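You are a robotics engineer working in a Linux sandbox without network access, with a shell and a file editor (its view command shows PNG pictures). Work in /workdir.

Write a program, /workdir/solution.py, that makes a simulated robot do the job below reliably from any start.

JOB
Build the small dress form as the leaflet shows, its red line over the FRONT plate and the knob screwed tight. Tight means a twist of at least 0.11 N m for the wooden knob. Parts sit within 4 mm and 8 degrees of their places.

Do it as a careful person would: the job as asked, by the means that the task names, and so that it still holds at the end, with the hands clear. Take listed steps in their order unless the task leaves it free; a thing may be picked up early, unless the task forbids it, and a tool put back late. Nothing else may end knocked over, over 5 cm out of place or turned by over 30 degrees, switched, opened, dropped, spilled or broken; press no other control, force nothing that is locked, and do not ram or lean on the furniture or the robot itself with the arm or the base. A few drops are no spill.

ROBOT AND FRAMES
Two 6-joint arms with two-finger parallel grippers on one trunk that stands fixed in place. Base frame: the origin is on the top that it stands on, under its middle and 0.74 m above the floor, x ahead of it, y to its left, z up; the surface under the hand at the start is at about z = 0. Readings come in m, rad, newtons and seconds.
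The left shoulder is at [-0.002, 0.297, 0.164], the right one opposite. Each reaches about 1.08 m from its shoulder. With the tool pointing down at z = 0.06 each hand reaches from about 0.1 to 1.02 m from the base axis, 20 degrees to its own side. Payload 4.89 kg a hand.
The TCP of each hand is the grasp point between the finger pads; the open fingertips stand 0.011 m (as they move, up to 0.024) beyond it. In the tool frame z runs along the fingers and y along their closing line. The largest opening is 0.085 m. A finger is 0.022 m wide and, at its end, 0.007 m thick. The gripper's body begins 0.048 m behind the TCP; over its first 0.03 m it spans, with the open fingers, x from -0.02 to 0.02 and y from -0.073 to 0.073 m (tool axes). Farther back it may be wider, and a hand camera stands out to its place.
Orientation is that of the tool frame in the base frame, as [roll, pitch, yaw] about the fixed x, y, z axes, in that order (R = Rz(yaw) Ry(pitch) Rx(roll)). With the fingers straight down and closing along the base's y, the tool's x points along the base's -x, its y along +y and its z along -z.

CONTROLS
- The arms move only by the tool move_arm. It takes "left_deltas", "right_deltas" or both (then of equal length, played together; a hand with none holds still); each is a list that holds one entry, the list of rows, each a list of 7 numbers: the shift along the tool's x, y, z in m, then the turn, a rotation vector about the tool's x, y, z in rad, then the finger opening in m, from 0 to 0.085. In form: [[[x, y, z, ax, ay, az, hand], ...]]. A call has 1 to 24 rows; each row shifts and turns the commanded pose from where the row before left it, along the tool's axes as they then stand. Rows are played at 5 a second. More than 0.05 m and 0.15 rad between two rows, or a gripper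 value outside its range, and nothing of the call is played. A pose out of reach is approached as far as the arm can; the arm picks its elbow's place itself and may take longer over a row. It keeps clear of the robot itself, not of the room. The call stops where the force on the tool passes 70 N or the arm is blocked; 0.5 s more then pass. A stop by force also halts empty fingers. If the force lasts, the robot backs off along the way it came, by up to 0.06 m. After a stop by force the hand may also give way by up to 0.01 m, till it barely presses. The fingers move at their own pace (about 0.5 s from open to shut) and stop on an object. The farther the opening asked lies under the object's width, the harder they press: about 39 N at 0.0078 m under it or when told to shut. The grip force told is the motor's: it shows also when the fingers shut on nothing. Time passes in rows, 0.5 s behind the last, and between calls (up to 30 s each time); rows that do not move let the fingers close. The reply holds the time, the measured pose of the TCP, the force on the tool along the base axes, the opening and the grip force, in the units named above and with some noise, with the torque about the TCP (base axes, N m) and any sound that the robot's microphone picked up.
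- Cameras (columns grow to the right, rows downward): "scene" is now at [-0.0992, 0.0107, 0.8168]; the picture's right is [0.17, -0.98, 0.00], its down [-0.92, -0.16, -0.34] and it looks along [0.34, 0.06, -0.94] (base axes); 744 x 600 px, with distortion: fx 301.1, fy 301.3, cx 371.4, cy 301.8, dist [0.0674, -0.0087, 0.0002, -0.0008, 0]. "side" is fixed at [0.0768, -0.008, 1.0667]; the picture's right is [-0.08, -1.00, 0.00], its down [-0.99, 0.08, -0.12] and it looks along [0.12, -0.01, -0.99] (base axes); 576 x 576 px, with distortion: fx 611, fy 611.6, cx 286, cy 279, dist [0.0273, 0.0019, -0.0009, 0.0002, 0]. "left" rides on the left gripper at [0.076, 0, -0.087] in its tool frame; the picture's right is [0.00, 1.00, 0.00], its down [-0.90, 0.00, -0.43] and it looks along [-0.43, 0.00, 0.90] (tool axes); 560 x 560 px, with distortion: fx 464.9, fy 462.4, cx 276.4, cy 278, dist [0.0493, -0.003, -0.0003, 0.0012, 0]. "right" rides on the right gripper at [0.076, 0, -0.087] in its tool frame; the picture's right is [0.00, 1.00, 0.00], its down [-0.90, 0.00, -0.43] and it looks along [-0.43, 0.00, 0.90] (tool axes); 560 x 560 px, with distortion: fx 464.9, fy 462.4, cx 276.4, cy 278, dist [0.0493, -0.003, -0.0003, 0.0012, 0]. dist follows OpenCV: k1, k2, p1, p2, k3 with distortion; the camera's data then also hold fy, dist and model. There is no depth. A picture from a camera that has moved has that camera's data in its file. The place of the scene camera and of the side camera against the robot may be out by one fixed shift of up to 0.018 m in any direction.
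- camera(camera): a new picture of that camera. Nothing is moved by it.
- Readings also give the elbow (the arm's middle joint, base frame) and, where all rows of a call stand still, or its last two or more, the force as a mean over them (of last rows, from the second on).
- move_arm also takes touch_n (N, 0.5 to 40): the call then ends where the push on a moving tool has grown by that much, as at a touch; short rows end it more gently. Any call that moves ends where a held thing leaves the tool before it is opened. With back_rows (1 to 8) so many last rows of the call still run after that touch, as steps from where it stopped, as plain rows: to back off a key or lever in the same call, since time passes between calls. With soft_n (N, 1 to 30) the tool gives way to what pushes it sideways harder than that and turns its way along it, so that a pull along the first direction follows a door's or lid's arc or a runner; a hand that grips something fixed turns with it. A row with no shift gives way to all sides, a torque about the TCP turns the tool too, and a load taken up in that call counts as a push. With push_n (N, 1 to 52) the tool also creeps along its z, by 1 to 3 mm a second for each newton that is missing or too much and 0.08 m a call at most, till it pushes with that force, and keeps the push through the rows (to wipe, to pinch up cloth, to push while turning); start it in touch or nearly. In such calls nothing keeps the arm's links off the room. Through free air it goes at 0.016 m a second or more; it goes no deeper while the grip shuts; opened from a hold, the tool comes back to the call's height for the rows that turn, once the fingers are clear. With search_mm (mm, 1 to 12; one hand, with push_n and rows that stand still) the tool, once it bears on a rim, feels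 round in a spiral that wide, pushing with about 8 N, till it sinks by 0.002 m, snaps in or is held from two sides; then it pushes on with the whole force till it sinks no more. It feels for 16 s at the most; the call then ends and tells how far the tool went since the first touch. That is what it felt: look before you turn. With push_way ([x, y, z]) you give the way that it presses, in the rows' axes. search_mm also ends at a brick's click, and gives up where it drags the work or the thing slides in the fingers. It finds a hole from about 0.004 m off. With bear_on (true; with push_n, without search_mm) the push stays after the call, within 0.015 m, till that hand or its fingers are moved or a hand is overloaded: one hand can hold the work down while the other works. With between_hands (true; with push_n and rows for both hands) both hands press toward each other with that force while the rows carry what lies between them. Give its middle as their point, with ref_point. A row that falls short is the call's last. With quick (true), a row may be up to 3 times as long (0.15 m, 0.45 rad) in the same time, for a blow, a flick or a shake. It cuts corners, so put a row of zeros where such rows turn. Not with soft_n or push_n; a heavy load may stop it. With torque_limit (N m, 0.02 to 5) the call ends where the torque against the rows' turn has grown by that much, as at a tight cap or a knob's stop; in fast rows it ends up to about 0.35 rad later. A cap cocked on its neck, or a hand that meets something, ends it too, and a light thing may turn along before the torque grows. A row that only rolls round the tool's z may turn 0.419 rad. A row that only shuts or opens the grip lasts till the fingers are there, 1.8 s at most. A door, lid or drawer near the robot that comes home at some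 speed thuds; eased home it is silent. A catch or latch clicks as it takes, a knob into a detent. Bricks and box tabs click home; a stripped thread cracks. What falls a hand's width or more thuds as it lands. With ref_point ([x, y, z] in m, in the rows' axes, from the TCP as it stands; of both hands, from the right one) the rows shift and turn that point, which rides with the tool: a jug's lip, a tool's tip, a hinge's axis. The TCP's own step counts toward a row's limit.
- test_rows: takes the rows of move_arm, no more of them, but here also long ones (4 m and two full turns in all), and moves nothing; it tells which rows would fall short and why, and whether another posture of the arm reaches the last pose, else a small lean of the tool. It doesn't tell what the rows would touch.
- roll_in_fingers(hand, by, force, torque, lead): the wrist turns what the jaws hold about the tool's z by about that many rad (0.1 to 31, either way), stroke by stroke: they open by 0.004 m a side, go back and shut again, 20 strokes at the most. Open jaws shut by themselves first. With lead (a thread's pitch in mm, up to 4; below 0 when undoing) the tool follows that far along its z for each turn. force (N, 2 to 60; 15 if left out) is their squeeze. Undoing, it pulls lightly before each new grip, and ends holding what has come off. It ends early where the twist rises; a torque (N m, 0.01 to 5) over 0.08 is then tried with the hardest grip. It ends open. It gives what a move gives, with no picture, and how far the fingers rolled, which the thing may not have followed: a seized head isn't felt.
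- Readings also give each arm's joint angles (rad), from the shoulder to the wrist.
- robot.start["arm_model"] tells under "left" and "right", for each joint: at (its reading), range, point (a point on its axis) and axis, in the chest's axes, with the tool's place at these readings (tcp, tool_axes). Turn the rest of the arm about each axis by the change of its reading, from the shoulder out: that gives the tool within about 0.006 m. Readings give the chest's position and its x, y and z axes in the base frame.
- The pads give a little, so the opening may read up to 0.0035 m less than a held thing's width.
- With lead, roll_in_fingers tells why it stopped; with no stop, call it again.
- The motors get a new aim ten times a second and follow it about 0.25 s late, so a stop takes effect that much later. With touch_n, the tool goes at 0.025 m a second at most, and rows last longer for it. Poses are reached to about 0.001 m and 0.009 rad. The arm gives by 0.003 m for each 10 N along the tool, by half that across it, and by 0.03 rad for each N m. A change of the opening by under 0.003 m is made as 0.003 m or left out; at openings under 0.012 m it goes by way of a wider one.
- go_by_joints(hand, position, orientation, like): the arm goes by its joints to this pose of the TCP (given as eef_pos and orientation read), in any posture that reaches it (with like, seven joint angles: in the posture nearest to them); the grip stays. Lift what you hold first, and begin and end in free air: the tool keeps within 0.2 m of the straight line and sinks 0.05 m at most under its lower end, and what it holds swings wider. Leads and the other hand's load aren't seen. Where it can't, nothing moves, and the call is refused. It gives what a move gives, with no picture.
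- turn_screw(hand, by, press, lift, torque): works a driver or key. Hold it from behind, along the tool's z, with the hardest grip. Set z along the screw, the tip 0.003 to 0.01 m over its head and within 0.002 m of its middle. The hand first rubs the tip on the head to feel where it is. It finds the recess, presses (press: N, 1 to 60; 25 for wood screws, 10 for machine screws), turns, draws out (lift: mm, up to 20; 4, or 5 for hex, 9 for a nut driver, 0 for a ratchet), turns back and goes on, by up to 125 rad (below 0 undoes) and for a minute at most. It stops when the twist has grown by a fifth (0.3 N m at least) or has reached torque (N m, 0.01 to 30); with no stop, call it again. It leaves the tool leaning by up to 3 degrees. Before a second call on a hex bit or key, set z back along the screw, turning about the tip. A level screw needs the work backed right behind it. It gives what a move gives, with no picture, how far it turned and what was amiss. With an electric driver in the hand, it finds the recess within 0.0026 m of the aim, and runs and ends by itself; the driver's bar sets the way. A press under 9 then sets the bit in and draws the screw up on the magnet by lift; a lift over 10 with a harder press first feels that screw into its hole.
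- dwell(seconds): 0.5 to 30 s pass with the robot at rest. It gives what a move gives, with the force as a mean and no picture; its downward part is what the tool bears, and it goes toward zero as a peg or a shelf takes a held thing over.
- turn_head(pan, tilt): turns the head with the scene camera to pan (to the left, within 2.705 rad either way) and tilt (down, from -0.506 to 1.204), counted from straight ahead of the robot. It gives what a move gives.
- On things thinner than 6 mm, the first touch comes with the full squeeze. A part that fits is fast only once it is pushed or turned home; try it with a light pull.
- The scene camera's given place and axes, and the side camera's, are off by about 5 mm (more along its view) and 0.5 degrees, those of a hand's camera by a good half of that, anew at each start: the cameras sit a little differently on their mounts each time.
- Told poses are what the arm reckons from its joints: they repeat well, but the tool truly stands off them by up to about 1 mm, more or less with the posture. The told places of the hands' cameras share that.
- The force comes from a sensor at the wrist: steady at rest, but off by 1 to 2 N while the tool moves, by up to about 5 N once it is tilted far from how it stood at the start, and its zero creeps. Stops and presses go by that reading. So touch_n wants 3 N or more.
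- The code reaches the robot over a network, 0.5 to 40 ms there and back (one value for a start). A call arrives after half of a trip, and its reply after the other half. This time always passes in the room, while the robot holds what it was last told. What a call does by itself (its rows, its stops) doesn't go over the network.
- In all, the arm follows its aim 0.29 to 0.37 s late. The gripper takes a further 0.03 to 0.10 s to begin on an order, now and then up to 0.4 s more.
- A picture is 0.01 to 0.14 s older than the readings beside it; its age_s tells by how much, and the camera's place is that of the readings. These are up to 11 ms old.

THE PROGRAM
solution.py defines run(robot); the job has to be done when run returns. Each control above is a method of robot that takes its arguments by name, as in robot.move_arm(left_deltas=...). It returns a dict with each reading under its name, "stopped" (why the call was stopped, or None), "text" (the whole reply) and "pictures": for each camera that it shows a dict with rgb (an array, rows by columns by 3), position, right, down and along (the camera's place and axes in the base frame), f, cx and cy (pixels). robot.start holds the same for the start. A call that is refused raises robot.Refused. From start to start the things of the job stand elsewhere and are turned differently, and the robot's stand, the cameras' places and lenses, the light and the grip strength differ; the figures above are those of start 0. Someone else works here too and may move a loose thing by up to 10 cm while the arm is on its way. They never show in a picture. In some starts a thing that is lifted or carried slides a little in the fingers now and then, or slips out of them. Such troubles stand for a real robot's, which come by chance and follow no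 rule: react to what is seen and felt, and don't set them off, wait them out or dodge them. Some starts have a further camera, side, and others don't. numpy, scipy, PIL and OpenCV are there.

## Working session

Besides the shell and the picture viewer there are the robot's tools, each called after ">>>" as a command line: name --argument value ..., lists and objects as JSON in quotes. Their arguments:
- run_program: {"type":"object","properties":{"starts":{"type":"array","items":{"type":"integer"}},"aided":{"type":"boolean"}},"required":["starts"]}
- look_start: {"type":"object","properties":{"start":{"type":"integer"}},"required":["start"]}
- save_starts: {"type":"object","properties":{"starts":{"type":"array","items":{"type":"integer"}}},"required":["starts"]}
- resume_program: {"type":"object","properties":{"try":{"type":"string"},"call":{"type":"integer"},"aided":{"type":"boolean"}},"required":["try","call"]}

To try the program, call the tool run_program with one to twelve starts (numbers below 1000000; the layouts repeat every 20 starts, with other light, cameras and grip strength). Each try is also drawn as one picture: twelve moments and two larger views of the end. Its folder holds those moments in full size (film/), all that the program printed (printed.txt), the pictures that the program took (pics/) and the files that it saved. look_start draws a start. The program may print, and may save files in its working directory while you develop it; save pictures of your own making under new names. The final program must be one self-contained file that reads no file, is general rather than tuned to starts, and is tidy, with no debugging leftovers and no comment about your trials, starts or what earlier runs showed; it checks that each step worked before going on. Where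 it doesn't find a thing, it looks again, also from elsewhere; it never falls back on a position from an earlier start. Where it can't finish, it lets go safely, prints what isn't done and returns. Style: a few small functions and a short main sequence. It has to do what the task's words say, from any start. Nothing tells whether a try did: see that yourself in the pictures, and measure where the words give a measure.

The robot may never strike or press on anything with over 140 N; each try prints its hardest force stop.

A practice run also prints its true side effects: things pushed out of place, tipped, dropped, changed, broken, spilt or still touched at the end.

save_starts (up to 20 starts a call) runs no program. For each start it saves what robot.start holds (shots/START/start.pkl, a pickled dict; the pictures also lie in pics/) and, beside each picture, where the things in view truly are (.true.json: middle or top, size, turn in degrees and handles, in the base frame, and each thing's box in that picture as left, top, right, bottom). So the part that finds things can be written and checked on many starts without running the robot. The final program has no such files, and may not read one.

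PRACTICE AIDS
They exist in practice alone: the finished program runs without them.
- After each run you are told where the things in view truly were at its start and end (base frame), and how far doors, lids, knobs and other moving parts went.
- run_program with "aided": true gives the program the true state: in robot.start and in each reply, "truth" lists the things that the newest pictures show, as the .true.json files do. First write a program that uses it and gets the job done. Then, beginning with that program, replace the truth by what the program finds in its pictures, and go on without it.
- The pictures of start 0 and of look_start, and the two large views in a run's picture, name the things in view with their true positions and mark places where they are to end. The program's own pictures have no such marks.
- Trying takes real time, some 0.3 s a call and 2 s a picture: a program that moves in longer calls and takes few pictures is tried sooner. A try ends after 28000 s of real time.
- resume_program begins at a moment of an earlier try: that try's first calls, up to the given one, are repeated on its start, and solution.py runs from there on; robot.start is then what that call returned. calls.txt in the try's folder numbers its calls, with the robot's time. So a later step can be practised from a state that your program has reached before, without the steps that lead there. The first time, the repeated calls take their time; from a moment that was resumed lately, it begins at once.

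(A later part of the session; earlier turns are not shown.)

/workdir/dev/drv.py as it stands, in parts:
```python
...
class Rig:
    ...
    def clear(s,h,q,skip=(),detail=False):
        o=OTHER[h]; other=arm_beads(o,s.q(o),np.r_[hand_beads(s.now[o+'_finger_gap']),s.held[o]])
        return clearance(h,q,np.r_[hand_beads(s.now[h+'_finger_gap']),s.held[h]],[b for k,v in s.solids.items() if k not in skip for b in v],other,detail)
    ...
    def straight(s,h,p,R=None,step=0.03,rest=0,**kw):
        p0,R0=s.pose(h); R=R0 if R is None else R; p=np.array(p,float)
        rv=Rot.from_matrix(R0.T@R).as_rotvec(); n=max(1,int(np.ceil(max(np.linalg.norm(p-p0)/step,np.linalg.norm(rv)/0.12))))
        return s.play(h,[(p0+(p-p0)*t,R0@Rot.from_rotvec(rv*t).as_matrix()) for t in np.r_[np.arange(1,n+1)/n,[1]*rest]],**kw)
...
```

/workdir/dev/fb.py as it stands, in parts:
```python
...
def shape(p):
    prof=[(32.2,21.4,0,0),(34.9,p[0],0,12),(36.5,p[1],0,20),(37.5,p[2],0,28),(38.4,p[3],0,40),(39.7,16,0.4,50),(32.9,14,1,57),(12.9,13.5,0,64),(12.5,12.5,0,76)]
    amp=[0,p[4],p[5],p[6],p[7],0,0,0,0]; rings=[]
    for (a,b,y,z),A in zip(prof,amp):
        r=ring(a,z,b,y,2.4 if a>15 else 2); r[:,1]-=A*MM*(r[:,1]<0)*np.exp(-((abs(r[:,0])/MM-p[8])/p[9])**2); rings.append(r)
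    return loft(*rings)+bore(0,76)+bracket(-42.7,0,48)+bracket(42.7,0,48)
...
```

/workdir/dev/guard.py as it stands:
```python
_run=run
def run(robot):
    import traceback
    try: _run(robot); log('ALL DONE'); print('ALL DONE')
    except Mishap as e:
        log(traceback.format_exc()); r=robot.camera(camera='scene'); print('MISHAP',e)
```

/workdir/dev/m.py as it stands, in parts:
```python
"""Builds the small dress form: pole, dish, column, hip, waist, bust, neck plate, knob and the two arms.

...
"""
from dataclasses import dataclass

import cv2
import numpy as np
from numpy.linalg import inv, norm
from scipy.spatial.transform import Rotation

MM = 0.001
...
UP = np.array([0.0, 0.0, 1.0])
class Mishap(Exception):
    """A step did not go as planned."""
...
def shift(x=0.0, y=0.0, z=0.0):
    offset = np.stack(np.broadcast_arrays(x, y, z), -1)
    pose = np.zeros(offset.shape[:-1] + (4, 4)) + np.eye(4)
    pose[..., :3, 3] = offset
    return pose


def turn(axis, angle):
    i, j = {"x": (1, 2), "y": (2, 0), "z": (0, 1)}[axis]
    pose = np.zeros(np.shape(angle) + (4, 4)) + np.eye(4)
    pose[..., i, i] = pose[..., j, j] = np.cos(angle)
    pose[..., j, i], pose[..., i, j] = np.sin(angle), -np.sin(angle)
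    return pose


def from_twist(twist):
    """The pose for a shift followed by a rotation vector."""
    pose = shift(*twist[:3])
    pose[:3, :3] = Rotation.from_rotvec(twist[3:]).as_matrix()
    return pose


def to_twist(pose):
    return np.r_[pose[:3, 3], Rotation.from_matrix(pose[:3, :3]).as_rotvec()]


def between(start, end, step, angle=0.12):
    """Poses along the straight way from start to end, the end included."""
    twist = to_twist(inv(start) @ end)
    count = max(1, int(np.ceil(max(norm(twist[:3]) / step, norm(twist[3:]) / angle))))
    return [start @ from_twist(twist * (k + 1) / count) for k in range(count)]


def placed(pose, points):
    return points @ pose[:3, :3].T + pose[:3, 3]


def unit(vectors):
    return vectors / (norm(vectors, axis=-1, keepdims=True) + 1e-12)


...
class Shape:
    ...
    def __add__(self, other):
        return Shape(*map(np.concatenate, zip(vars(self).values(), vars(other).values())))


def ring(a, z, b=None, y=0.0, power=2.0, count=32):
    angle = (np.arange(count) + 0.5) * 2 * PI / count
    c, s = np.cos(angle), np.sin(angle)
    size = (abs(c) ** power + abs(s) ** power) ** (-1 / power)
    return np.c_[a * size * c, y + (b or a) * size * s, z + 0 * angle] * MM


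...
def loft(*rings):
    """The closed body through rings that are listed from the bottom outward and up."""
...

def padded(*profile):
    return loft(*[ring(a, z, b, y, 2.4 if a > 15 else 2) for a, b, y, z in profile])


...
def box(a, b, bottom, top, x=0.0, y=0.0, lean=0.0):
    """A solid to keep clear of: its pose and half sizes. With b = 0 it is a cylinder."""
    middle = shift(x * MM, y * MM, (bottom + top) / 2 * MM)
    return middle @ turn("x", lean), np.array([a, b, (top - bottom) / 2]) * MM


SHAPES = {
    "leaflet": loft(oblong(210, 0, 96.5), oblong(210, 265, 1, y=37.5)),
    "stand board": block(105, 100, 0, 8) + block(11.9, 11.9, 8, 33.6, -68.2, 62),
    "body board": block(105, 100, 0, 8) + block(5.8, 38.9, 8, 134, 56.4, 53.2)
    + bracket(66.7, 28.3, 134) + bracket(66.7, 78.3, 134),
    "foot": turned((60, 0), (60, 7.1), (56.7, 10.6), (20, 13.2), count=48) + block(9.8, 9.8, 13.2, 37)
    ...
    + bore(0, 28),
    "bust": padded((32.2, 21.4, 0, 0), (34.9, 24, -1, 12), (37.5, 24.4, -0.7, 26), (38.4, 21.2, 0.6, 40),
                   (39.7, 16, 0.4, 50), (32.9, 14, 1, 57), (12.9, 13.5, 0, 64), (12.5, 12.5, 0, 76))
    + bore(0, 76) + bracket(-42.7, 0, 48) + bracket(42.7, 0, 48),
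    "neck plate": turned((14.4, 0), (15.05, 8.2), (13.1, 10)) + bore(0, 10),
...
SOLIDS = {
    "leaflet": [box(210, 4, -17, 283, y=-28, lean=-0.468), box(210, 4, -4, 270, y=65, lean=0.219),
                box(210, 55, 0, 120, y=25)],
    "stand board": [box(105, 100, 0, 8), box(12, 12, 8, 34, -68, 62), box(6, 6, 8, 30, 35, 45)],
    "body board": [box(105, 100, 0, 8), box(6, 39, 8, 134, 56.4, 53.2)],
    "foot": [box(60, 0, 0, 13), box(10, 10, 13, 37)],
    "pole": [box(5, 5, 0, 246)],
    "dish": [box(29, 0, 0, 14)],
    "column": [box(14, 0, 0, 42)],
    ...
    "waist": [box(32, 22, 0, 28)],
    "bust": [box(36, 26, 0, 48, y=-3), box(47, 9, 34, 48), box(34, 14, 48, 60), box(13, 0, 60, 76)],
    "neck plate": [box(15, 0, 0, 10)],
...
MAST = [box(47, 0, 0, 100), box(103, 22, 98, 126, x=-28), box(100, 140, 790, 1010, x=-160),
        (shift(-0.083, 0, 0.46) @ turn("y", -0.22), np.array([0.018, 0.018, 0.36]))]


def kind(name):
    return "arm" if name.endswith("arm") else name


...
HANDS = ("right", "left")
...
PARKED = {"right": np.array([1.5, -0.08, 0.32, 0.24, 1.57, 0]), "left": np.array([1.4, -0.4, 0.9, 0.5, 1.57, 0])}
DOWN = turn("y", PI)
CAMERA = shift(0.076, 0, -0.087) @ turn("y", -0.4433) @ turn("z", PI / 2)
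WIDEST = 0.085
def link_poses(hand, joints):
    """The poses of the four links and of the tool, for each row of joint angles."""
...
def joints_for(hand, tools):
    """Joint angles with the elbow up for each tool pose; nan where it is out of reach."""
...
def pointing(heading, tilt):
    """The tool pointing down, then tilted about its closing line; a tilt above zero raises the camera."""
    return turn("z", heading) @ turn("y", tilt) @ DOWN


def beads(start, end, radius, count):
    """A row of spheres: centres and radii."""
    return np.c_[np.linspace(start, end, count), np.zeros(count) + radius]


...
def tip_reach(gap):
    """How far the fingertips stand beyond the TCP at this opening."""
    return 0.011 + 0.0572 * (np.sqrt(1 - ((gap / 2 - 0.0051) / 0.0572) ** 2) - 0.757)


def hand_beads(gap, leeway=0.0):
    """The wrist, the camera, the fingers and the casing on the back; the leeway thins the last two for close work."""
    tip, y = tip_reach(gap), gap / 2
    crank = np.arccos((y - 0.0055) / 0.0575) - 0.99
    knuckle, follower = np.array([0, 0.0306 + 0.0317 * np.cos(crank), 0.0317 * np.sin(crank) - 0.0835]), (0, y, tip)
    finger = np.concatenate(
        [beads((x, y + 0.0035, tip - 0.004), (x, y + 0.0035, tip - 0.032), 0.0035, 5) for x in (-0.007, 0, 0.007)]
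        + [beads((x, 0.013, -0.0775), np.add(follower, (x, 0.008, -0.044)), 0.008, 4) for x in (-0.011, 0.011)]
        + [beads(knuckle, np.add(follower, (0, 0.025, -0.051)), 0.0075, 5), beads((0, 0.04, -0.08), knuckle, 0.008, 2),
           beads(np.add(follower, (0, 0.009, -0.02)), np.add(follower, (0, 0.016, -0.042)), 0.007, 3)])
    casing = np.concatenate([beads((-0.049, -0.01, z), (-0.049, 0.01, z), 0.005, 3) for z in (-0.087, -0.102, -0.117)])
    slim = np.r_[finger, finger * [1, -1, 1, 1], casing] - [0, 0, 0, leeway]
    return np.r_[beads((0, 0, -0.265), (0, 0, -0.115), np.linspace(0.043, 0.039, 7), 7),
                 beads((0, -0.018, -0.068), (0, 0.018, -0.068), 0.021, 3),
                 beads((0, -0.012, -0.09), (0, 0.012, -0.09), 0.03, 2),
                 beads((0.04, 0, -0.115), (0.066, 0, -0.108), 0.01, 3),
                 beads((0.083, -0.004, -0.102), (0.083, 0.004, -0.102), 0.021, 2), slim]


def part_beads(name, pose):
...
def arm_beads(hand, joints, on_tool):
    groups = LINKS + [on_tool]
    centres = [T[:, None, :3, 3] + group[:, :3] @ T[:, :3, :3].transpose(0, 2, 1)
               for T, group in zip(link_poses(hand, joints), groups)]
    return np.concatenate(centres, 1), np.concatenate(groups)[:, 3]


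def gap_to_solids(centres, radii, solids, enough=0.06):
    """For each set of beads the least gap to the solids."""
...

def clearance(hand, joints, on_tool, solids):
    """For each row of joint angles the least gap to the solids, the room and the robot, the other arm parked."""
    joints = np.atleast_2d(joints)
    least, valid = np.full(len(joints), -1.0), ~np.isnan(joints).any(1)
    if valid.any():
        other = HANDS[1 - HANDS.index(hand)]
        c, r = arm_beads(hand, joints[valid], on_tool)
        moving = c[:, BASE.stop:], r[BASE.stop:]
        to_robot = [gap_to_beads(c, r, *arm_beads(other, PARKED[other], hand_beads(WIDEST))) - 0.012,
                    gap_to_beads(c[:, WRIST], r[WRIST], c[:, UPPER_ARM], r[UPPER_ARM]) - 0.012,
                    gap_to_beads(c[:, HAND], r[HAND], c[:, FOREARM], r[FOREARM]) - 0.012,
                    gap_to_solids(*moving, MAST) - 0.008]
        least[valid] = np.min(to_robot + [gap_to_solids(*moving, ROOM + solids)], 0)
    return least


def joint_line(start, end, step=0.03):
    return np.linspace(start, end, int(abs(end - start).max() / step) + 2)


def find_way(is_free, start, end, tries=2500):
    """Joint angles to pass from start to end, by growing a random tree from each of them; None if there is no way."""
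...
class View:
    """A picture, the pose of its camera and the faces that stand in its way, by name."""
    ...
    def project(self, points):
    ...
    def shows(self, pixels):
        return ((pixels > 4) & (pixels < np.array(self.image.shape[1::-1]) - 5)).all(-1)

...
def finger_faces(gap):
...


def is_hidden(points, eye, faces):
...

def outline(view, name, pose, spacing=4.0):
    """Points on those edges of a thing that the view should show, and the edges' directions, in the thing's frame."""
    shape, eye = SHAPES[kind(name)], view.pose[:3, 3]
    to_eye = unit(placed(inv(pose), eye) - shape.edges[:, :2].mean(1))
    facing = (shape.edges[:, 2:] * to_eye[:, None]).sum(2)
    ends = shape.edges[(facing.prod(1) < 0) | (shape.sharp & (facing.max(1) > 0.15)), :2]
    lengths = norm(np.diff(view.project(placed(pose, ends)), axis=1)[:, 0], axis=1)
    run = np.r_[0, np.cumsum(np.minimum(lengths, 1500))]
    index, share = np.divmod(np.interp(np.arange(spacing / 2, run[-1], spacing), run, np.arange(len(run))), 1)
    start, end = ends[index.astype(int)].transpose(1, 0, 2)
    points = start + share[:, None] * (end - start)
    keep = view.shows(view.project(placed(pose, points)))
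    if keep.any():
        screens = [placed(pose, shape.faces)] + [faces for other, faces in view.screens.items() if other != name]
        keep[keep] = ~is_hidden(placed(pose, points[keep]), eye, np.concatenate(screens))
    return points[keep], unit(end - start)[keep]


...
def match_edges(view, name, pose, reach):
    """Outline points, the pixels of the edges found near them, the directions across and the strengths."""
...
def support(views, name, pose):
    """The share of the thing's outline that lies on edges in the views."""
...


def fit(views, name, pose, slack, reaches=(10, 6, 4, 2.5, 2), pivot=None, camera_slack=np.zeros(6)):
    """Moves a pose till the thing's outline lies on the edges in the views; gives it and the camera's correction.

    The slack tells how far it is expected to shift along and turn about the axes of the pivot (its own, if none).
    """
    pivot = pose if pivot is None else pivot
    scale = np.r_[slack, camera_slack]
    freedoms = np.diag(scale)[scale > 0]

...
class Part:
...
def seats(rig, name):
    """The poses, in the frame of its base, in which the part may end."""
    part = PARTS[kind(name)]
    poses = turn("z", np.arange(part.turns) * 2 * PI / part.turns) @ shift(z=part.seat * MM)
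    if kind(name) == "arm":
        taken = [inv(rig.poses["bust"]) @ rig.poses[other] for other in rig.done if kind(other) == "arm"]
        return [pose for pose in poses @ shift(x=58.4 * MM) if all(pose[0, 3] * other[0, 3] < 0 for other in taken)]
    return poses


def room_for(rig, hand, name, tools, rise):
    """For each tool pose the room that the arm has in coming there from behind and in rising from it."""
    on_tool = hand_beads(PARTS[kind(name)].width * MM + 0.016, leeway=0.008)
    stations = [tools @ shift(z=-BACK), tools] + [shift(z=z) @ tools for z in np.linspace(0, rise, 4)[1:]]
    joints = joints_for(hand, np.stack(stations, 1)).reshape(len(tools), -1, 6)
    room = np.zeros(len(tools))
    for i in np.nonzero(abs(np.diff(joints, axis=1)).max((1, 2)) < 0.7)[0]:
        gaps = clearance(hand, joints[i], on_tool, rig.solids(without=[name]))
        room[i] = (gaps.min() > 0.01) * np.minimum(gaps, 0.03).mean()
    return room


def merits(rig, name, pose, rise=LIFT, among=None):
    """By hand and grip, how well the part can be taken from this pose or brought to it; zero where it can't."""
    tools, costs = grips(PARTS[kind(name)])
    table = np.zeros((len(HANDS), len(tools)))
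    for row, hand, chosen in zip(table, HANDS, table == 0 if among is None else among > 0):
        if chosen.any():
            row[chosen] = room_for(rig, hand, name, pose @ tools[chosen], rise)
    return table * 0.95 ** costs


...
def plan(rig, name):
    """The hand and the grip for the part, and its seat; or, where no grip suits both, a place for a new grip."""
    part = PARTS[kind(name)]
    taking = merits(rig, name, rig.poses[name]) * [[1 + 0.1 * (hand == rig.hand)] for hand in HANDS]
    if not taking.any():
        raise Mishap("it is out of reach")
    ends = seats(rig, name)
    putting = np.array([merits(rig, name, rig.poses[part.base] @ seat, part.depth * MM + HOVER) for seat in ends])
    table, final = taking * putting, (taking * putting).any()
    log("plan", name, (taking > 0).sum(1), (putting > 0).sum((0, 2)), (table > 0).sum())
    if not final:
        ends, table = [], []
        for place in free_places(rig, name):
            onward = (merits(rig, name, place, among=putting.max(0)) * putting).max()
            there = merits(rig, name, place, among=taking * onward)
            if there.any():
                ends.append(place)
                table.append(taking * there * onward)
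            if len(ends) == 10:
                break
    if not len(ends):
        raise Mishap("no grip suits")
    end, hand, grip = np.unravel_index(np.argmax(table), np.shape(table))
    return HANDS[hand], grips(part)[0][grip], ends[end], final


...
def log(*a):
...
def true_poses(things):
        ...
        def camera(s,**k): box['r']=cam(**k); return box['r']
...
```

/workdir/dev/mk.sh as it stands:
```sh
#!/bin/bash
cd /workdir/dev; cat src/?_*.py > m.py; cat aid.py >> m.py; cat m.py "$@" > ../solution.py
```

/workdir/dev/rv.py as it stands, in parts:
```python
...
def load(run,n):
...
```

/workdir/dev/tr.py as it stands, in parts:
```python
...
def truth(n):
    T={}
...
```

View /workdir/pics/a.png

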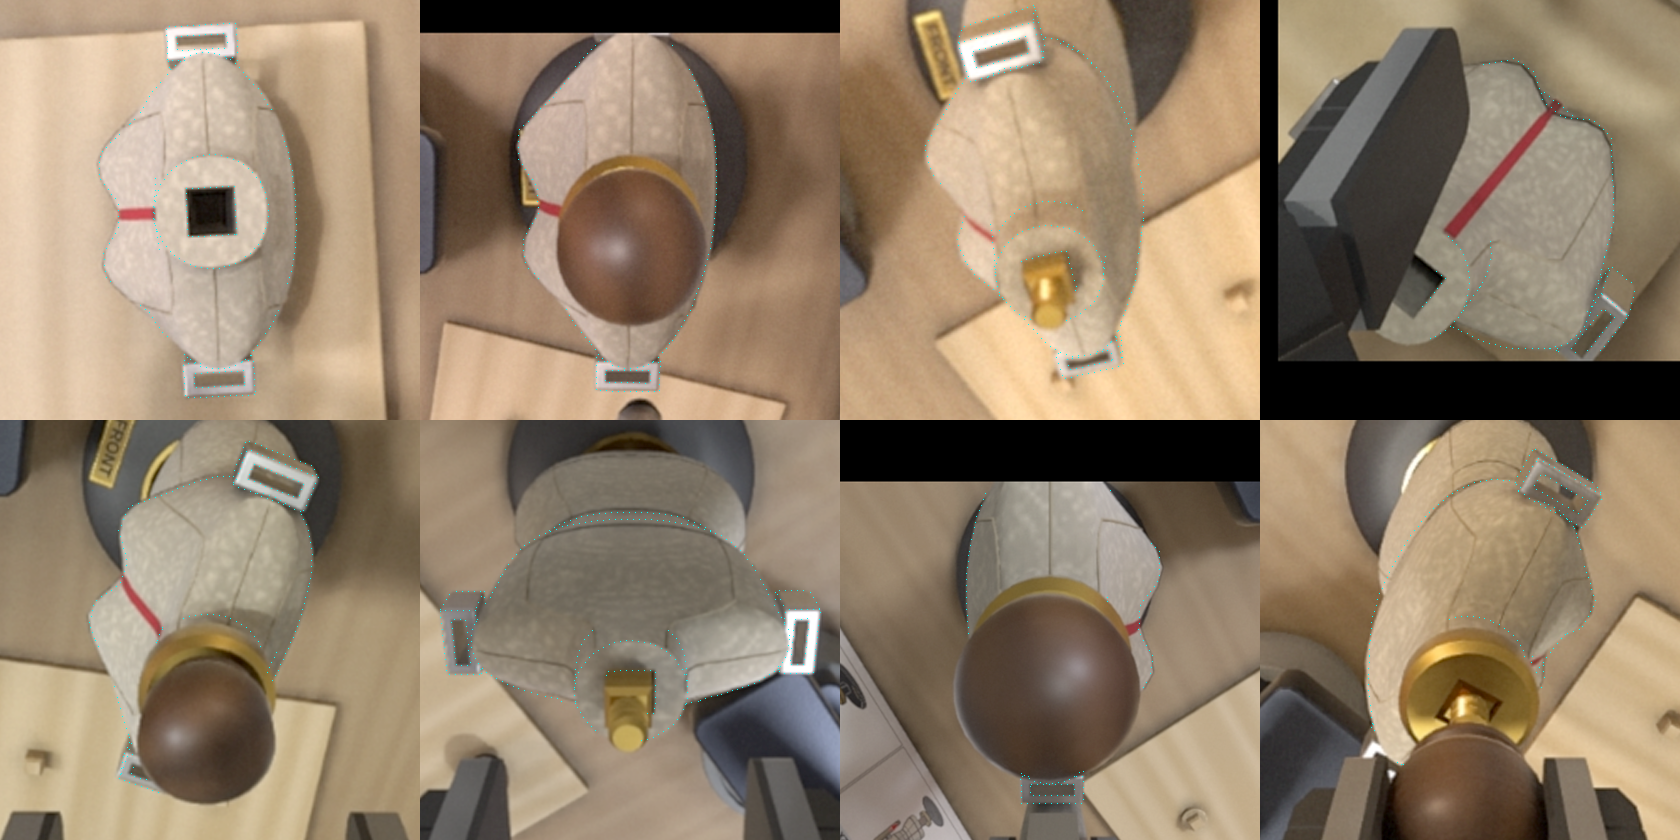

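```bash
cd /workdir/dev; cp -r src src_v1; cat > sub.py <<'E'
def sub(p,*pairs):
    s=open(p).read()
    for a,b in pairs:
        assert s.count(a)==1,(p,a,s.count(a)); s=s.replace(a,b)
    open(p,'w').write(s)
E
python3 - <<'E'
from sub import sub
sub('src/a_geometry.py',
('from dataclasses import dataclass\n','from dataclasses import dataclass\nfrom functools import cache\n'),
('from scipy.spatial.transform','from scipy.spatial import cKDTree\nfrom scipy.spatial.transform'),
('''    pose = shift(*twist[:3])
    pose[:3, :3] = Rotation.from_rotvec(twist[3:]).as_matrix()''','''    pose = shift(*twist.T[:3])
    pose[..., :3, :3] = Rotation.from_rotvec(twist[..., 3:]).as_matrix()'''),
('''def placed(pose, points):
    return points @ pose[:3, :3].T + pose[:3, 3]
''','''def placed(pose, points):
    return points @ pose[:3, :3].T + pose[:3, 3]


def placed_in_each(poses, points):
    return points @ poses[:, :3, :3].transpose(0, 2, 1) + poses[:, None, :3, 3]
'''))
sub('src/b_shapes.py',
('''vars(other).values())))
''','''vars(other).values())))

    def moved(self, pose):
        edges = np.concatenate([placed(pose, self.edges[:, :2]), self.edges[:, 2:] @ pose[:3, :3].T], 1)
        return Shape(edges, self.sharp, placed(pose, self.faces))
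'''),
('''def padded(*profile):
    return loft(*[ring(a, z, b, y, 2.4 if a > 15 else 2) for a, b, y, z in profile])
''','''def padded(*profile, chest=()):
    rings = [ring(a, z, b, y, 2.4 if a > 15 else 2) for a, b, y, z in profile]
    for points, swell in zip(rings, chest):
        points[:, 1] -= swell * MM * (points[:, 1] < 0) * np.exp(-((abs(points[:, 0]) / MM - 15) / 9) ** 2)
    return loft(*rings)
'''),
('''    "bust": padded((32.2, 21.4, 0, 0), (34.9, 24, -1, 12), (37.5, 24.4, -0.7, 26), (38.4, 21.2, 0.6, 40),
                   (39.7, 16, 0.4, 50), (32.9, 14, 1, 57), (12.9, 13.5, 0, 64), (12.5, 12.5, 0, 76))
''','''    "bust": padded((32.2, 21.4, 0, 0), (34.9, 22.5, 0, 12), (36.5, 24, 0, 20), (37.5, 23, 0, 28), (38.4, 21, 0, 40),
                   (39.7, 16, 0.4, 50), (32.9, 14, 1, 57), (12.9, 13, 0, 64), (12.5, 12.5, 0, 76),
                   chest=(0, 3.5, 8.5, 7.5, 2))
'''),
('''    "stand board": [box(105, 100, 0, 8), box(12, 12, 8, 34, -68, 62), box(6, 6, 8, 30, 35, 45)],
    "body board": [box(105, 100, 0, 8), box(6, 39, 8, 134, 56.4, 53.2)],
''','''    "stand board": [box(105, 100, 0, 8), box(12, 12, 8, 34, -68, 62), box(6, 6, 8, 30, 35, 45)]
    + [box(5, 5, 8, 22, x, y) for x, y in ((-68, -50), (0, -55), (66, -55))],
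    "body board": [box(105, 100, 0, 8), box(6, 39, 8, 134, 56.4, 53.2)]
    + [box(5, 5, 8, 24, x, y) for x, y in ((-52, -52), (52, -52), (-48, 48))],
'''),
('box(36, 26, 0, 48, y=-3)','box(36, 27, 0, 48, y=-3)'),
('''def kind(name):
    return "arm" if name.endswith("arm") else name
''','''UNSEEN = [box(250, 600, 0, 268, x=450), box(150, 200, 0, 268, x=50)]
HANGING = shift(-15.7 * MM, 0, -15 * MM) @ turn("y", 0.062) @ shift(15.7 * MM, 0, 15 * MM)
PEGS = {"stand board": {"pole": (-68, 62, 8), "dish": (34.7, 45.1, 14), "column": (-68, -50, 8),
                        "neck plate": (0, -55, 8), "knob": (66, -55, 8)},
        "body board": {"hip": (-52, -52.5, 8), "waist": (52, -52, 8), "bust": (-48, 48.2, 8),
                       "first arm": (82.4, 78.3, 142.6), "second arm": (82.4, 28.3, 142.6)}}


def kind(name):
    return "arm" if name.endswith("arm") else name


def settled(name, pose):
    """How a part that is put in this pose comes to rest: an arm swings in on its hook."""
    return pose @ HANGING if kind(name) == "arm" else pose


def on_pegs(board):
    return {name: settled(name, shift(*np.multiply(place, MM))) for name, place in PEGS[board].items()}


@cache
def shape_of(name):
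    """The shape of a thing; a "full" board is one with all its parts on it."""
    if name.startswith("full "):
        return sum((shape_of(part).moved(pose) for part, pose in on_pegs(name[5:]).items()), shape_of(name[5:]))
    return SHAPES[kind(name)]


@cache
def surface(name):
    return np.concatenate([np.linspace(a, b, int(norm(b - a) / 0.002) + 2)[:-1] for a, b in shape_of(name).edges[:, :2]])


def middle(name, pose):
    heights = surface(name)[:, 2]
    return placed(pose, UP * (heights.min() + heights.max()) / 2)


def lying(name, tilt, roll=0):
    """The pose of a part that rests on the table with its middle over the origin; angles in degrees."""
    pose = turn("x", np.radians(tilt)) @ turn("z", np.radians(roll))
    return shift(*-middle(name, pose)[:2], -placed(pose, surface(name))[:, 2].min()) @ pose
'''),
('''0.018, 0.018, 0.36]))]


UNSEEN''','''0.018, 0.018, 0.36]))]
UNSEEN'''))
sub('src/c_arms.py',
('def hand_beads(gap','@cache\ndef hand_beads(gap'),
('''        + [beads((x, 0.013, -0.0775)''','''        + [beads((-0.0095, y + 0.002, tip - 0.0015), (0.0095, y + 0.002, tip - 0.0015), 0.0015, 2)]
        + [beads((x, 0.013, -0.0775)'''),
('''    centres = [T[:, None, :3, 3] + group[:, :3] @ T[:, :3, :3].transpose(0, 2, 1)
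               for T, group in zip(link_poses(hand, joints), groups)]
''','''    centres = [placed_in_each(poses, group[:, :3]) for poses, group in zip(link_poses(hand, joints), groups)]
'''),
('''def clearance(hand, joints, on_tool, solids):
    """For each row of joint angles the least gap to the solids, the room and the robot, the other arm parked."""''',
'''def clearance(hand, joints, on_tool, solids, resting=PARKED):
    """For each row of joint angles the least gap to the solids, the room and the robot, the other arm resting."""'''),
('arm_beads(other, PARKED[other],','arm_beads(other, resting[other],'))
s=open('src/d_vision.py').read()
s=s.replace('SHAPES[kind(name)]','shape_of(name)')
s=s[:s.index('def fit(')]+'''def fit(views, name, pose, slack, pivot, start=np.zeros(6), reaches=(8, 5, 3, 2, 2), camera_slack=np.zeros(6)):
    """Moves a pose till the thing's outline lies on the edges in the views; gives it and the camera's correction.

    The slack tells how far it is expected to shift along and turn about the axes of the pivot.
    """
    scale = np.r_[slack, camera_slack]
    freedoms = np.diag(scale)[scale > 0]

    def poses_at(x):
        twists = x @ freedoms
        return pivot @ from_twist(twists[:6]) @ inv(pivot) @ pose, from_twist(twists[6:])

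    def as_told(x):
        thing, correction = poses_at(x)
        return [view.pose @ inv(view.pose @ correction) @ thing for view in views]

    def misses(x):
        return np.concatenate([((view.project(placed(thing, points)) - pixels) * across).sum(1)
                               for view, thing, (points, pixels, across, _) in zip(views, as_told(x), matches)])

    x = np.r_[start, np.zeros(6)][scale > 0]
    for reach in reaches:
        matches = [match_edges(view, name, thing, reach) for view, thing in zip(views, as_told(x))]
        trust = np.concatenate([match[3] for match in matches]) ** 2
        trust *= 100 * len(views) / (len(trust) + 100)
        miss, step = misses(x), 0 * x
        slopes = np.array([(misses(x + 0.01 * axis) - miss) / 0.01 for axis in np.eye(len(x))])
        for k in range(8):
            weights = trust / (1 + ((miss + step @ slopes) / (reach * max(0.25, 0.7 ** k))) ** 2)
            step = -np.linalg.solve(slopes * weights @ slopes.T + np.eye(len(x)), slopes * weights @ miss + x)
        x = x + step
    return poses_at(x)


def edge_maps(view, tolerance):
    """For each of eight directions, how clear an edge lies within so many pixels."""
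    image = cv2.GaussianBlur(view.image, (0, 0), 0.8 + tolerance / 6)
    gx, gy = (cv2.Sobel(image, cv2.CV_32F, *order) * (0.8 + tolerance / 6) / (image + 30) for order in ((1, 0), (0, 1)))
    change = [norm(gx * np.cos(k * PI / 8) + gy * np.sin(k * PI / 8), axis=2) for k in range(8)]
    disc = cv2.getStructuringElement(cv2.MORPH_ELLIPSE, (2 * int(tolerance * 0.7) + 1,) * 2)
    maps = [cv2.dilate(np.float32(np.clip((change[k] - 2 * change[k - 4]) / 0.3, 0, 1)), disc) for k in range(8)]
    maps = np.array([cv2.GaussianBlur(edges, (0, 0), tolerance / 2.5) for edges in maps])
    maps[:, [0, -1]] = maps[:, :, [0, -1]] = 0
    return maps - 0.4 * maps.mean(0)


def look_up(maps, directions, pixels):
    column, row = np.moveaxis(np.clip(pixels + 0.5, 0, np.array(maps.shape[:0:-1]) - 1).astype(int), -1, 0)
    return maps[directions, row, column]


def sketch(view, name, pose, count=90):
    """Some points of the outline in the thing's frame, and which of the eight directions runs across each."""
    points, directions = outline(view, name, pose)
    chosen = np.unique(np.linspace(0, len(points), count, endpoint=False).astype(int))[:len(points)]
    across = view.across(placed(pose, points[chosen]), directions[chosen] @ pose[:3, :3].T)[1]
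    return points[chosen], np.round(np.arctan2(across[:, 1], across[:, 0]) / (PI / 8)).astype(int) % 8


def locate(views, name, pose, slack, pivot):
    """The best fit from several likely starts within the slack, and its support."""
    starts = np.random.default_rng(0).normal(size=(3000, 6))
    variants = pivot @ from_twist(starts * slack) @ inv(pivot) @ pose
    scores = -0.005 * (starts ** 2).sum(1)
    for view in views:
        points, directions = sketch(view, name, pose)
        pixels = view.project(placed_in_each(variants, points))
        scores += look_up(edge_maps(view, 3), directions, pixels).sum(1) / (len(points) + 10) / len(views)
    fits = [fit(views, name, pose, slack, pivot, start)[0] for start in [0 * slack, *starts[np.argsort(-scores)[:4]]]]
    return max(((pose, support(views, name, pose)) for pose in fits), key=lambda found: found[1])


def search(views, name, spot, radius, rests, count=12):
    """Rough poses, the best first, for a thing that stands in one of the rests within the radius of a spot."""
    size = max(norm(placed(rest, surface(name))[:, :2], axis=1).max() for rest in rests)
    top = max(placed(rest, surface(name))[:, 2].max() for rest in rests)
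    step = max(size / 20, 0.0025)
    margin, span = int(size / step) + 2, int(radius / step)
    z, y, x = np.mgrid[0:top / step + 2, -span - margin:span + margin + 1, -span - margin:span + margin + 1] * step
    volumes = []
    for view in views:
        maps = edge_maps(view, step * view.picture["f"] / norm(view.pose[:3, 3] - spot))
        volume = look_up(maps, slice(None), view.project(np.stack([x, y, z], -1) + spot))
        volumes.append(np.lib.stride_tricks.sliding_window_view(volume, (2 * span + 1,) * 2, (2, 3)))
    found = []
    for pose in [turn("z", yaw) @ rest for rest in rests for yaw in np.arange(0, 2 * PI, 2 * step / size)]:
        scores, total = 0, 10
        for view, volume in zip(views, volumes):
            points, directions = sketch(View(view.picture, view.pose, {}), name, shift(*spot) @ pose)
            i, j, k = np.round(placed(pose, points) / step).astype(int).T
            scores, total = scores + volume[directions, k, j + margin, i + margin].sum(0), total + len(points)
        j, i = np.unravel_index(np.argmax(scores), np.shape(scores))
        found.append((scores[j, i] / total, shift(*spot + step * np.array([i - span, j - span, 0])) @ pose))
    return [pose for _, pose in sorted(found, key=lambda item: -item[0])[:count]]


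def red_line(views, name, pose):
    """Up to 1 if the views show the red line where this pose has it, down to -1 if they show none there."""
    if name not in ("hip", "waist", "bust"):
        return 0
    middles = shape_of(name).edges[:, :2].mean(1)
    _, y, z = middles[(abs(middles[:, 0]) < 1e-4) & (middles[:, 1] < -0.0135)].T
    heights = np.linspace(0.002, z.max() - 0.002, 20)
    line, votes = placed(pose, np.c_[0 * heights, np.interp(heights, z, y) - 0.0005, heights]), []
    for view in views:
        red, green = view.image[..., 0], view.image[..., 1]
        is_red = cv2.dilate(np.uint8(red - green > 0.3 * (red + green + 20)), np.ones((11, 11)))
        seen = view.shows(view.project(line)) & ~is_hidden(line, view.pose[:3, 3], screens_for(view, name, pose))
        votes += list(2.0 * look_up(is_red[None], 0, view.project(line[seen])) - 1)
    return sum(votes) / (len(votes) + 5)

'''
s=s.replace('''        screens = [placed(pose, shape.faces)] + [faces for other, faces in view.screens.items() if other != name]
        keep[keep] = ~is_hidden(placed(pose, points[keep]), eye, np.concatenate(screens))
''','''        keep[keep] = ~is_hidden(placed(pose, points[keep]), eye, screens_for(view, name, pose))
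''').replace('''def outline(view''','''def screens_for(view, name, pose):
    others = [faces for other, faces in view.screens.items() if other != name]
    return np.concatenate([placed(pose, shape_of(name).faces)] + others)


def outline(view''')
open('src/d_vision.py','w').write(s)
E
cat > src/e_rig.py <<'E'

# ------------------------------------------------------------------------------------- the robot and what it knows

class Rig:
    """The robot with its working hand, and what is known of the things."""

    def __init__(self, robot):
        self.robot, self.now, self.hand = robot, robot.start, HANDS[0]
        self.openings = dict.fromkeys(HANDS, WIDEST)
        self.corrections = dict.fromkeys(HANDS, np.eye(4))      # of the cameras on their mounts
        self.poses = {}         # of the things that stand or lie somewhere
        self.held = {}          # the part in the hand, with its pose in the tool frame
        self.lost = {}          # the last known poses of parts that are not there any more
        self.done = {}          # the seats of the parts that are built in, in the frames of their bases
        self.unseen = []        # the space that has not been looked into
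        self.random = np.random.default_rng(0)

    def reading(self, name):
        return np.array(self.now[f"{self.hand}_{name}"])

    @property
    def joints(self):
        return {hand: np.delete(self.now[f"{hand}_joint angles"], 2) for hand in HANDS}

    @property
    def gap(self):
        return float(self.reading("finger_gap"))

    @property
    def tool(self):
        pose = shift(*self.reading("eef_pos"))
        pose[:3, :3] = Rotation.from_euler("xyz", self.reading("orientation")).as_matrix()
        return pose

    def solids(self, without=()):
        return [(pose @ place, size) for name, pose in self.poses.items() if name not in without
                for place, size in SOLIDS[kind(name)]]

    def on_tool(self):
        return np.concatenate([hand_beads(self.gap)] + [part_beads(*held) for held in self.held.items()])

    def play(self, poses, **options):
        """Takes the tool through the poses, five a second; tells why it stopped short, if it did."""
        rows = [[*to_twist(inv(a) @ b).tolist(), self.openings[self.hand]] for a, b in zip([self.tool] + poses, poses)]
        for first in range(0, len(rows), 24):
            self.now = self.robot.move_arm(**{f"{self.hand}_deltas": [rows[first:first + 24]]}, **options)
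            if self.held and ("left the tool" in str(self.now["stopped"]) or self.gap < self.openings[self.hand] + 0.004):
                name, in_tool = self.held.popitem()
                self.lost[name] = self.tool @ in_tool
                raise Mishap("it slipped out of the fingers")
            if self.now["stopped"]:
                return self.now["stopped"]
        return None

    def slide(self, goal, step=0.015):
        """Goes straight to the goal and comes to rest."""
        if self.play(between(self.tool, goal, step) + [goal]):
            raise Mishap("the hand was stopped on its way")

    def feel(self, goal, step=0.001, force=8):
        """Goes straight toward the goal; tells whether a touch ended that."""
        return bool(self.play(between(self.tool, goal, step, 0.02), touch_n=force))

    def set_opening(self, opening):
        opening = float(np.clip(opening, 0, WIDEST))
        if opening != self.openings[self.hand]:
            self.openings[self.hand] = opening
            self.play([self.tool] * 2)

    def travel(self, goal):
        """Goes to these joint angles by a way that is clear of everything known."""
        start, around = self.joints[self.hand], (self.on_tool(), self.solids() + self.unseen, self.joints)
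        at_ends = clearance(self.hand, [start, goal], *around)

        def is_free(joints):
            near_ends = at_ends - 0.002 + 0.05 * abs(joints[:, None] - [start, goal]).max(2)
            return (clearance(self.hand, joints, *around) > np.minimum(near_ends.min(1), 0.018)).all()

        way = find_way(is_free, start, goal) if at_ends[1] > 0 else None
        log("travel", self.hand, goal, at_ends, way and len(way))
        if way is None:
            raise Mishap("there is no free way for the arm")
        joints = np.concatenate([joint_line(a, b, 0.004) for a, b in zip(way, way[1:])])
        tools = link_poses(self.hand, joints)[-1]
        turns = Rotation.from_matrix(tools[:-1, :3, :3].transpose(0, 2, 1) @ tools[1:, :3, :3]).magnitude()
        times = np.max([norm(np.diff(tools[:, :3, 3], axis=0), axis=1) / 0.035, turns / 0.125,
                        abs(np.diff(joints, axis=0)).max(1) / 0.125], 0).cumsum()
        stopped = self.play(list(tools[1:][np.diff(np.floor(times), prepend=0) > 0]) + [tools[-1]] * 3)
        if stopped or abs(self.joints[self.hand] - goal).max() > 0.08:
            raise Mishap("the arm did not get where it was sent")

    def reach(self, tool):
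        self.travel(joints_for(self.hand, tool)[0])

    def has_room(self, tools):
        return clearance(self.hand, joints_for(self.hand, tools), self.on_tool(), self.solids()) > 0.012

    def park(self):
        self.travel(PARKED[self.hand])

    def use(self, hand):
        if hand != self.hand:
            self.park()
            self.hand = hand

    def screens(self):
        things = {**self.poses, **{name: self.tool @ in_tool for name, in_tool in self.held.items()}}
        return {"fingers": placed(self.tool, finger_faces(self.gap)),
                **{name: placed(pose, shape_of(name).faces) for name, pose in things.items()}}

    def snap(self):
        picture = self.robot.camera(camera=self.hand)["pictures"][self.hand]
        pose = shift(*picture["position"])
        pose[:3, :3] = Rotation.from_matrix(np.c_[picture["right"], picture["down"], picture["along"]]).as_matrix()
        return View(picture, pose @ self.corrections[self.hand], self.screens())

    def vantage(self, hand, point, distance, slants, taken, without):
        """The cost and the joint angles of the handiest pose from which a hand's camera has the point in sight."""
        headings, slant = (np.radians(a).ravel() for a in np.meshgrid(range(0, 360, 20), slants))
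        cameras = pointing(headings, CAMERA_LEAN - slant) @ CAMERA
        cameras[:, :3, 3] = point - distance * cameras[:, :3, 2]
        joints = joints_for(hand, cameras @ inv(CAMERA))
        on_tool = self.on_tool() if self.held else hand_beads(WIDEST)
        room = clearance(hand, joints, on_tool, self.solids() + self.unseen)
        sight = point - cameras[:, None, :3, 2] * np.linspace(0.03, distance, 12)[:, None]
        hidden = gap_to_solids(sight, np.zeros(12), self.solids(without) + MAST, 0.02)
        costs = abs(joints - (self.joints if hand == self.hand else PARKED)[hand]).max(1) + 3 * (hand != self.hand)
        costs += 2 * abs(slant - slant[0]) - 30 * np.minimum(room, 0.04) - 200 * hidden
        for view in taken:
            costs += 10 * np.maximum(cameras[:, :3, 2] @ view.pose[:3, 2] - 0.8, 0) / 0.2
        costs = np.where((room > 0.016) & (hidden > 0), costs, np.inf)
        return costs.min(), joints[costs.argmin()]

    def look_at(self, point, distance, count=1, slants=(0, 14, -15, 28), hands=HANDS, through=()):
        """Up to so many views of the point from about that far, from different sides; slants in degrees from above."""
        views = []
        for _ in range(count):
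            for extra in (0, 0.06, 0.14):
                offers = {hand: self.vantage(hand, point, distance + extra, slants, views, through)
                          for hand in ([self.hand] if self.held else hands)}
                hand = min(offers, key=lambda h: offers[h][0])
                if offers[hand][0] < np.inf:
                    self.use(hand)
                    self.travel(offers[hand][1])
                    self.set_opening(self.openings[hand] if self.held else WIDEST)
                    views.append(self.snap())
                    break
        if not views:
            raise Mishap("there is no room to look")
        return views

E
python3 - <<'E'
from sub import sub
sub('src/c_arms.py',('CAMERA = shift(0.076, 0, -0.087) @ turn("y", -0.4433)','CAMERA_LEAN = 0.4433\nCAMERA = shift(0.076, 0, -0.087) @ turn("y", -CAMERA_LEAN)'))
E
rm src/f_job.py; cat > src/f_plan.py <<'E'

# ------------------------------------------------------------------------------------------ choosing how to hold

@dataclass
class Part:
    base: str           # what it goes onto
    seat: float         # its height there, in mm
    depth: float        # how far it slides to get there
    turns: int          # in how many ways it fits
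    lowest: float       # how far down on it the fingers usually come
    headings: tuple     # of the tool in its frame, in degrees: the pads lie on flats
    tilts: tuple        # of the tool, the best first
    holds: tuple        # the heights at which it can be held in any other way


SQUARE, ROUND, SIDEWAYS = (0, 180, 90, 270), tuple(np.arange(16) * 22.5 + 11.25), (0, 180)
BESIDE_POLE = (-36, -31, -45, -22, 65, 55, 0, 15, -12, 30)
PARTS = {
    "pole": Part("foot", 13, 24, 4, 100, SQUARE, (-35, -45), (95, 125, 155)),
    "dish": Part("pole", 24, 222, 4, -1, ROUND, (-37, -45, 0), (8,)),
    "column": Part("pole", 29, 217, 4, 14, ROUND, (-37, -45, 0), (21,)),
    "hip": Part("pole", 71, 175, 1, 5, SIDEWAYS, BESIDE_POLE, (20, 35, 50)),
    "waist": Part("pole", 121, 125, 1, 7, SIDEWAYS, BESIDE_POLE, (14,)),
    "bust": Part("pole", 149, 97, 1, 66, SQUARE + ROUND, (0, -12), (14, 26, 75)),
    "neck plate": Part("pole", 225, 21, 4, 2, ROUND, (0, -12), (5,)),
    "knob": Part("pole", 235, 11, 6, 6, ROUND, (0,), (16,)),
    "arm": Part("bust", 56.3, 17.5, 2, -28, (165, 195, 15, 345), (0, 15, -15, 30, -30), (-20, -50, -75)),
}
ASIDE = {-31: -7, -22: -9, 55: 8}       # by tilt: how far beside the bore the fingers hold, to clear the pole
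STANDING = ("dish", "column", "hip", "waist", "bust", "neck plate", "knob")
BACK, LIFT, HOVER, PLAY = 0.05, 0.045, 0.06, 0.016


def usual_holds(name):
    """Where the pads are, in the part's frame, to take it upright from above, and what each way costs."""
    part = PARTS[name]
    for rank, tilt in enumerate(part.tilts):
        for heading in part.headings:
            height = part.lowest + 11 * abs(np.sin(np.radians(tilt))) + 9 * np.cos(np.radians(tilt))
            hook_side = np.cos(np.radians(heading)) if name == "arm" else 0
            aside = ASIDE.get(tilt, 0) + 3 * hook_side
            pads = turn("z", np.radians(heading)) @ shift(aside * MM, 0, height * MM) @ pointing(0, np.radians(tilt))
            yield pads, rank + 3 * (hook_side > 0) + 3 * (name == "bust" and heading in ROUND)


def other_holds(name):
    """Ways to hold the part from any side, with the pads more or less far over it."""
    part = PARTS[name]
    for heading in {"arm": range(15, 360, 30), "hip": SQUARE, "waist": SQUARE, "bust": SQUARE}.get(name, part.headings):
        for tilt in range(-180, 180, 15):
            for height in part.holds:
                for short in (0, 5, 9, 14):
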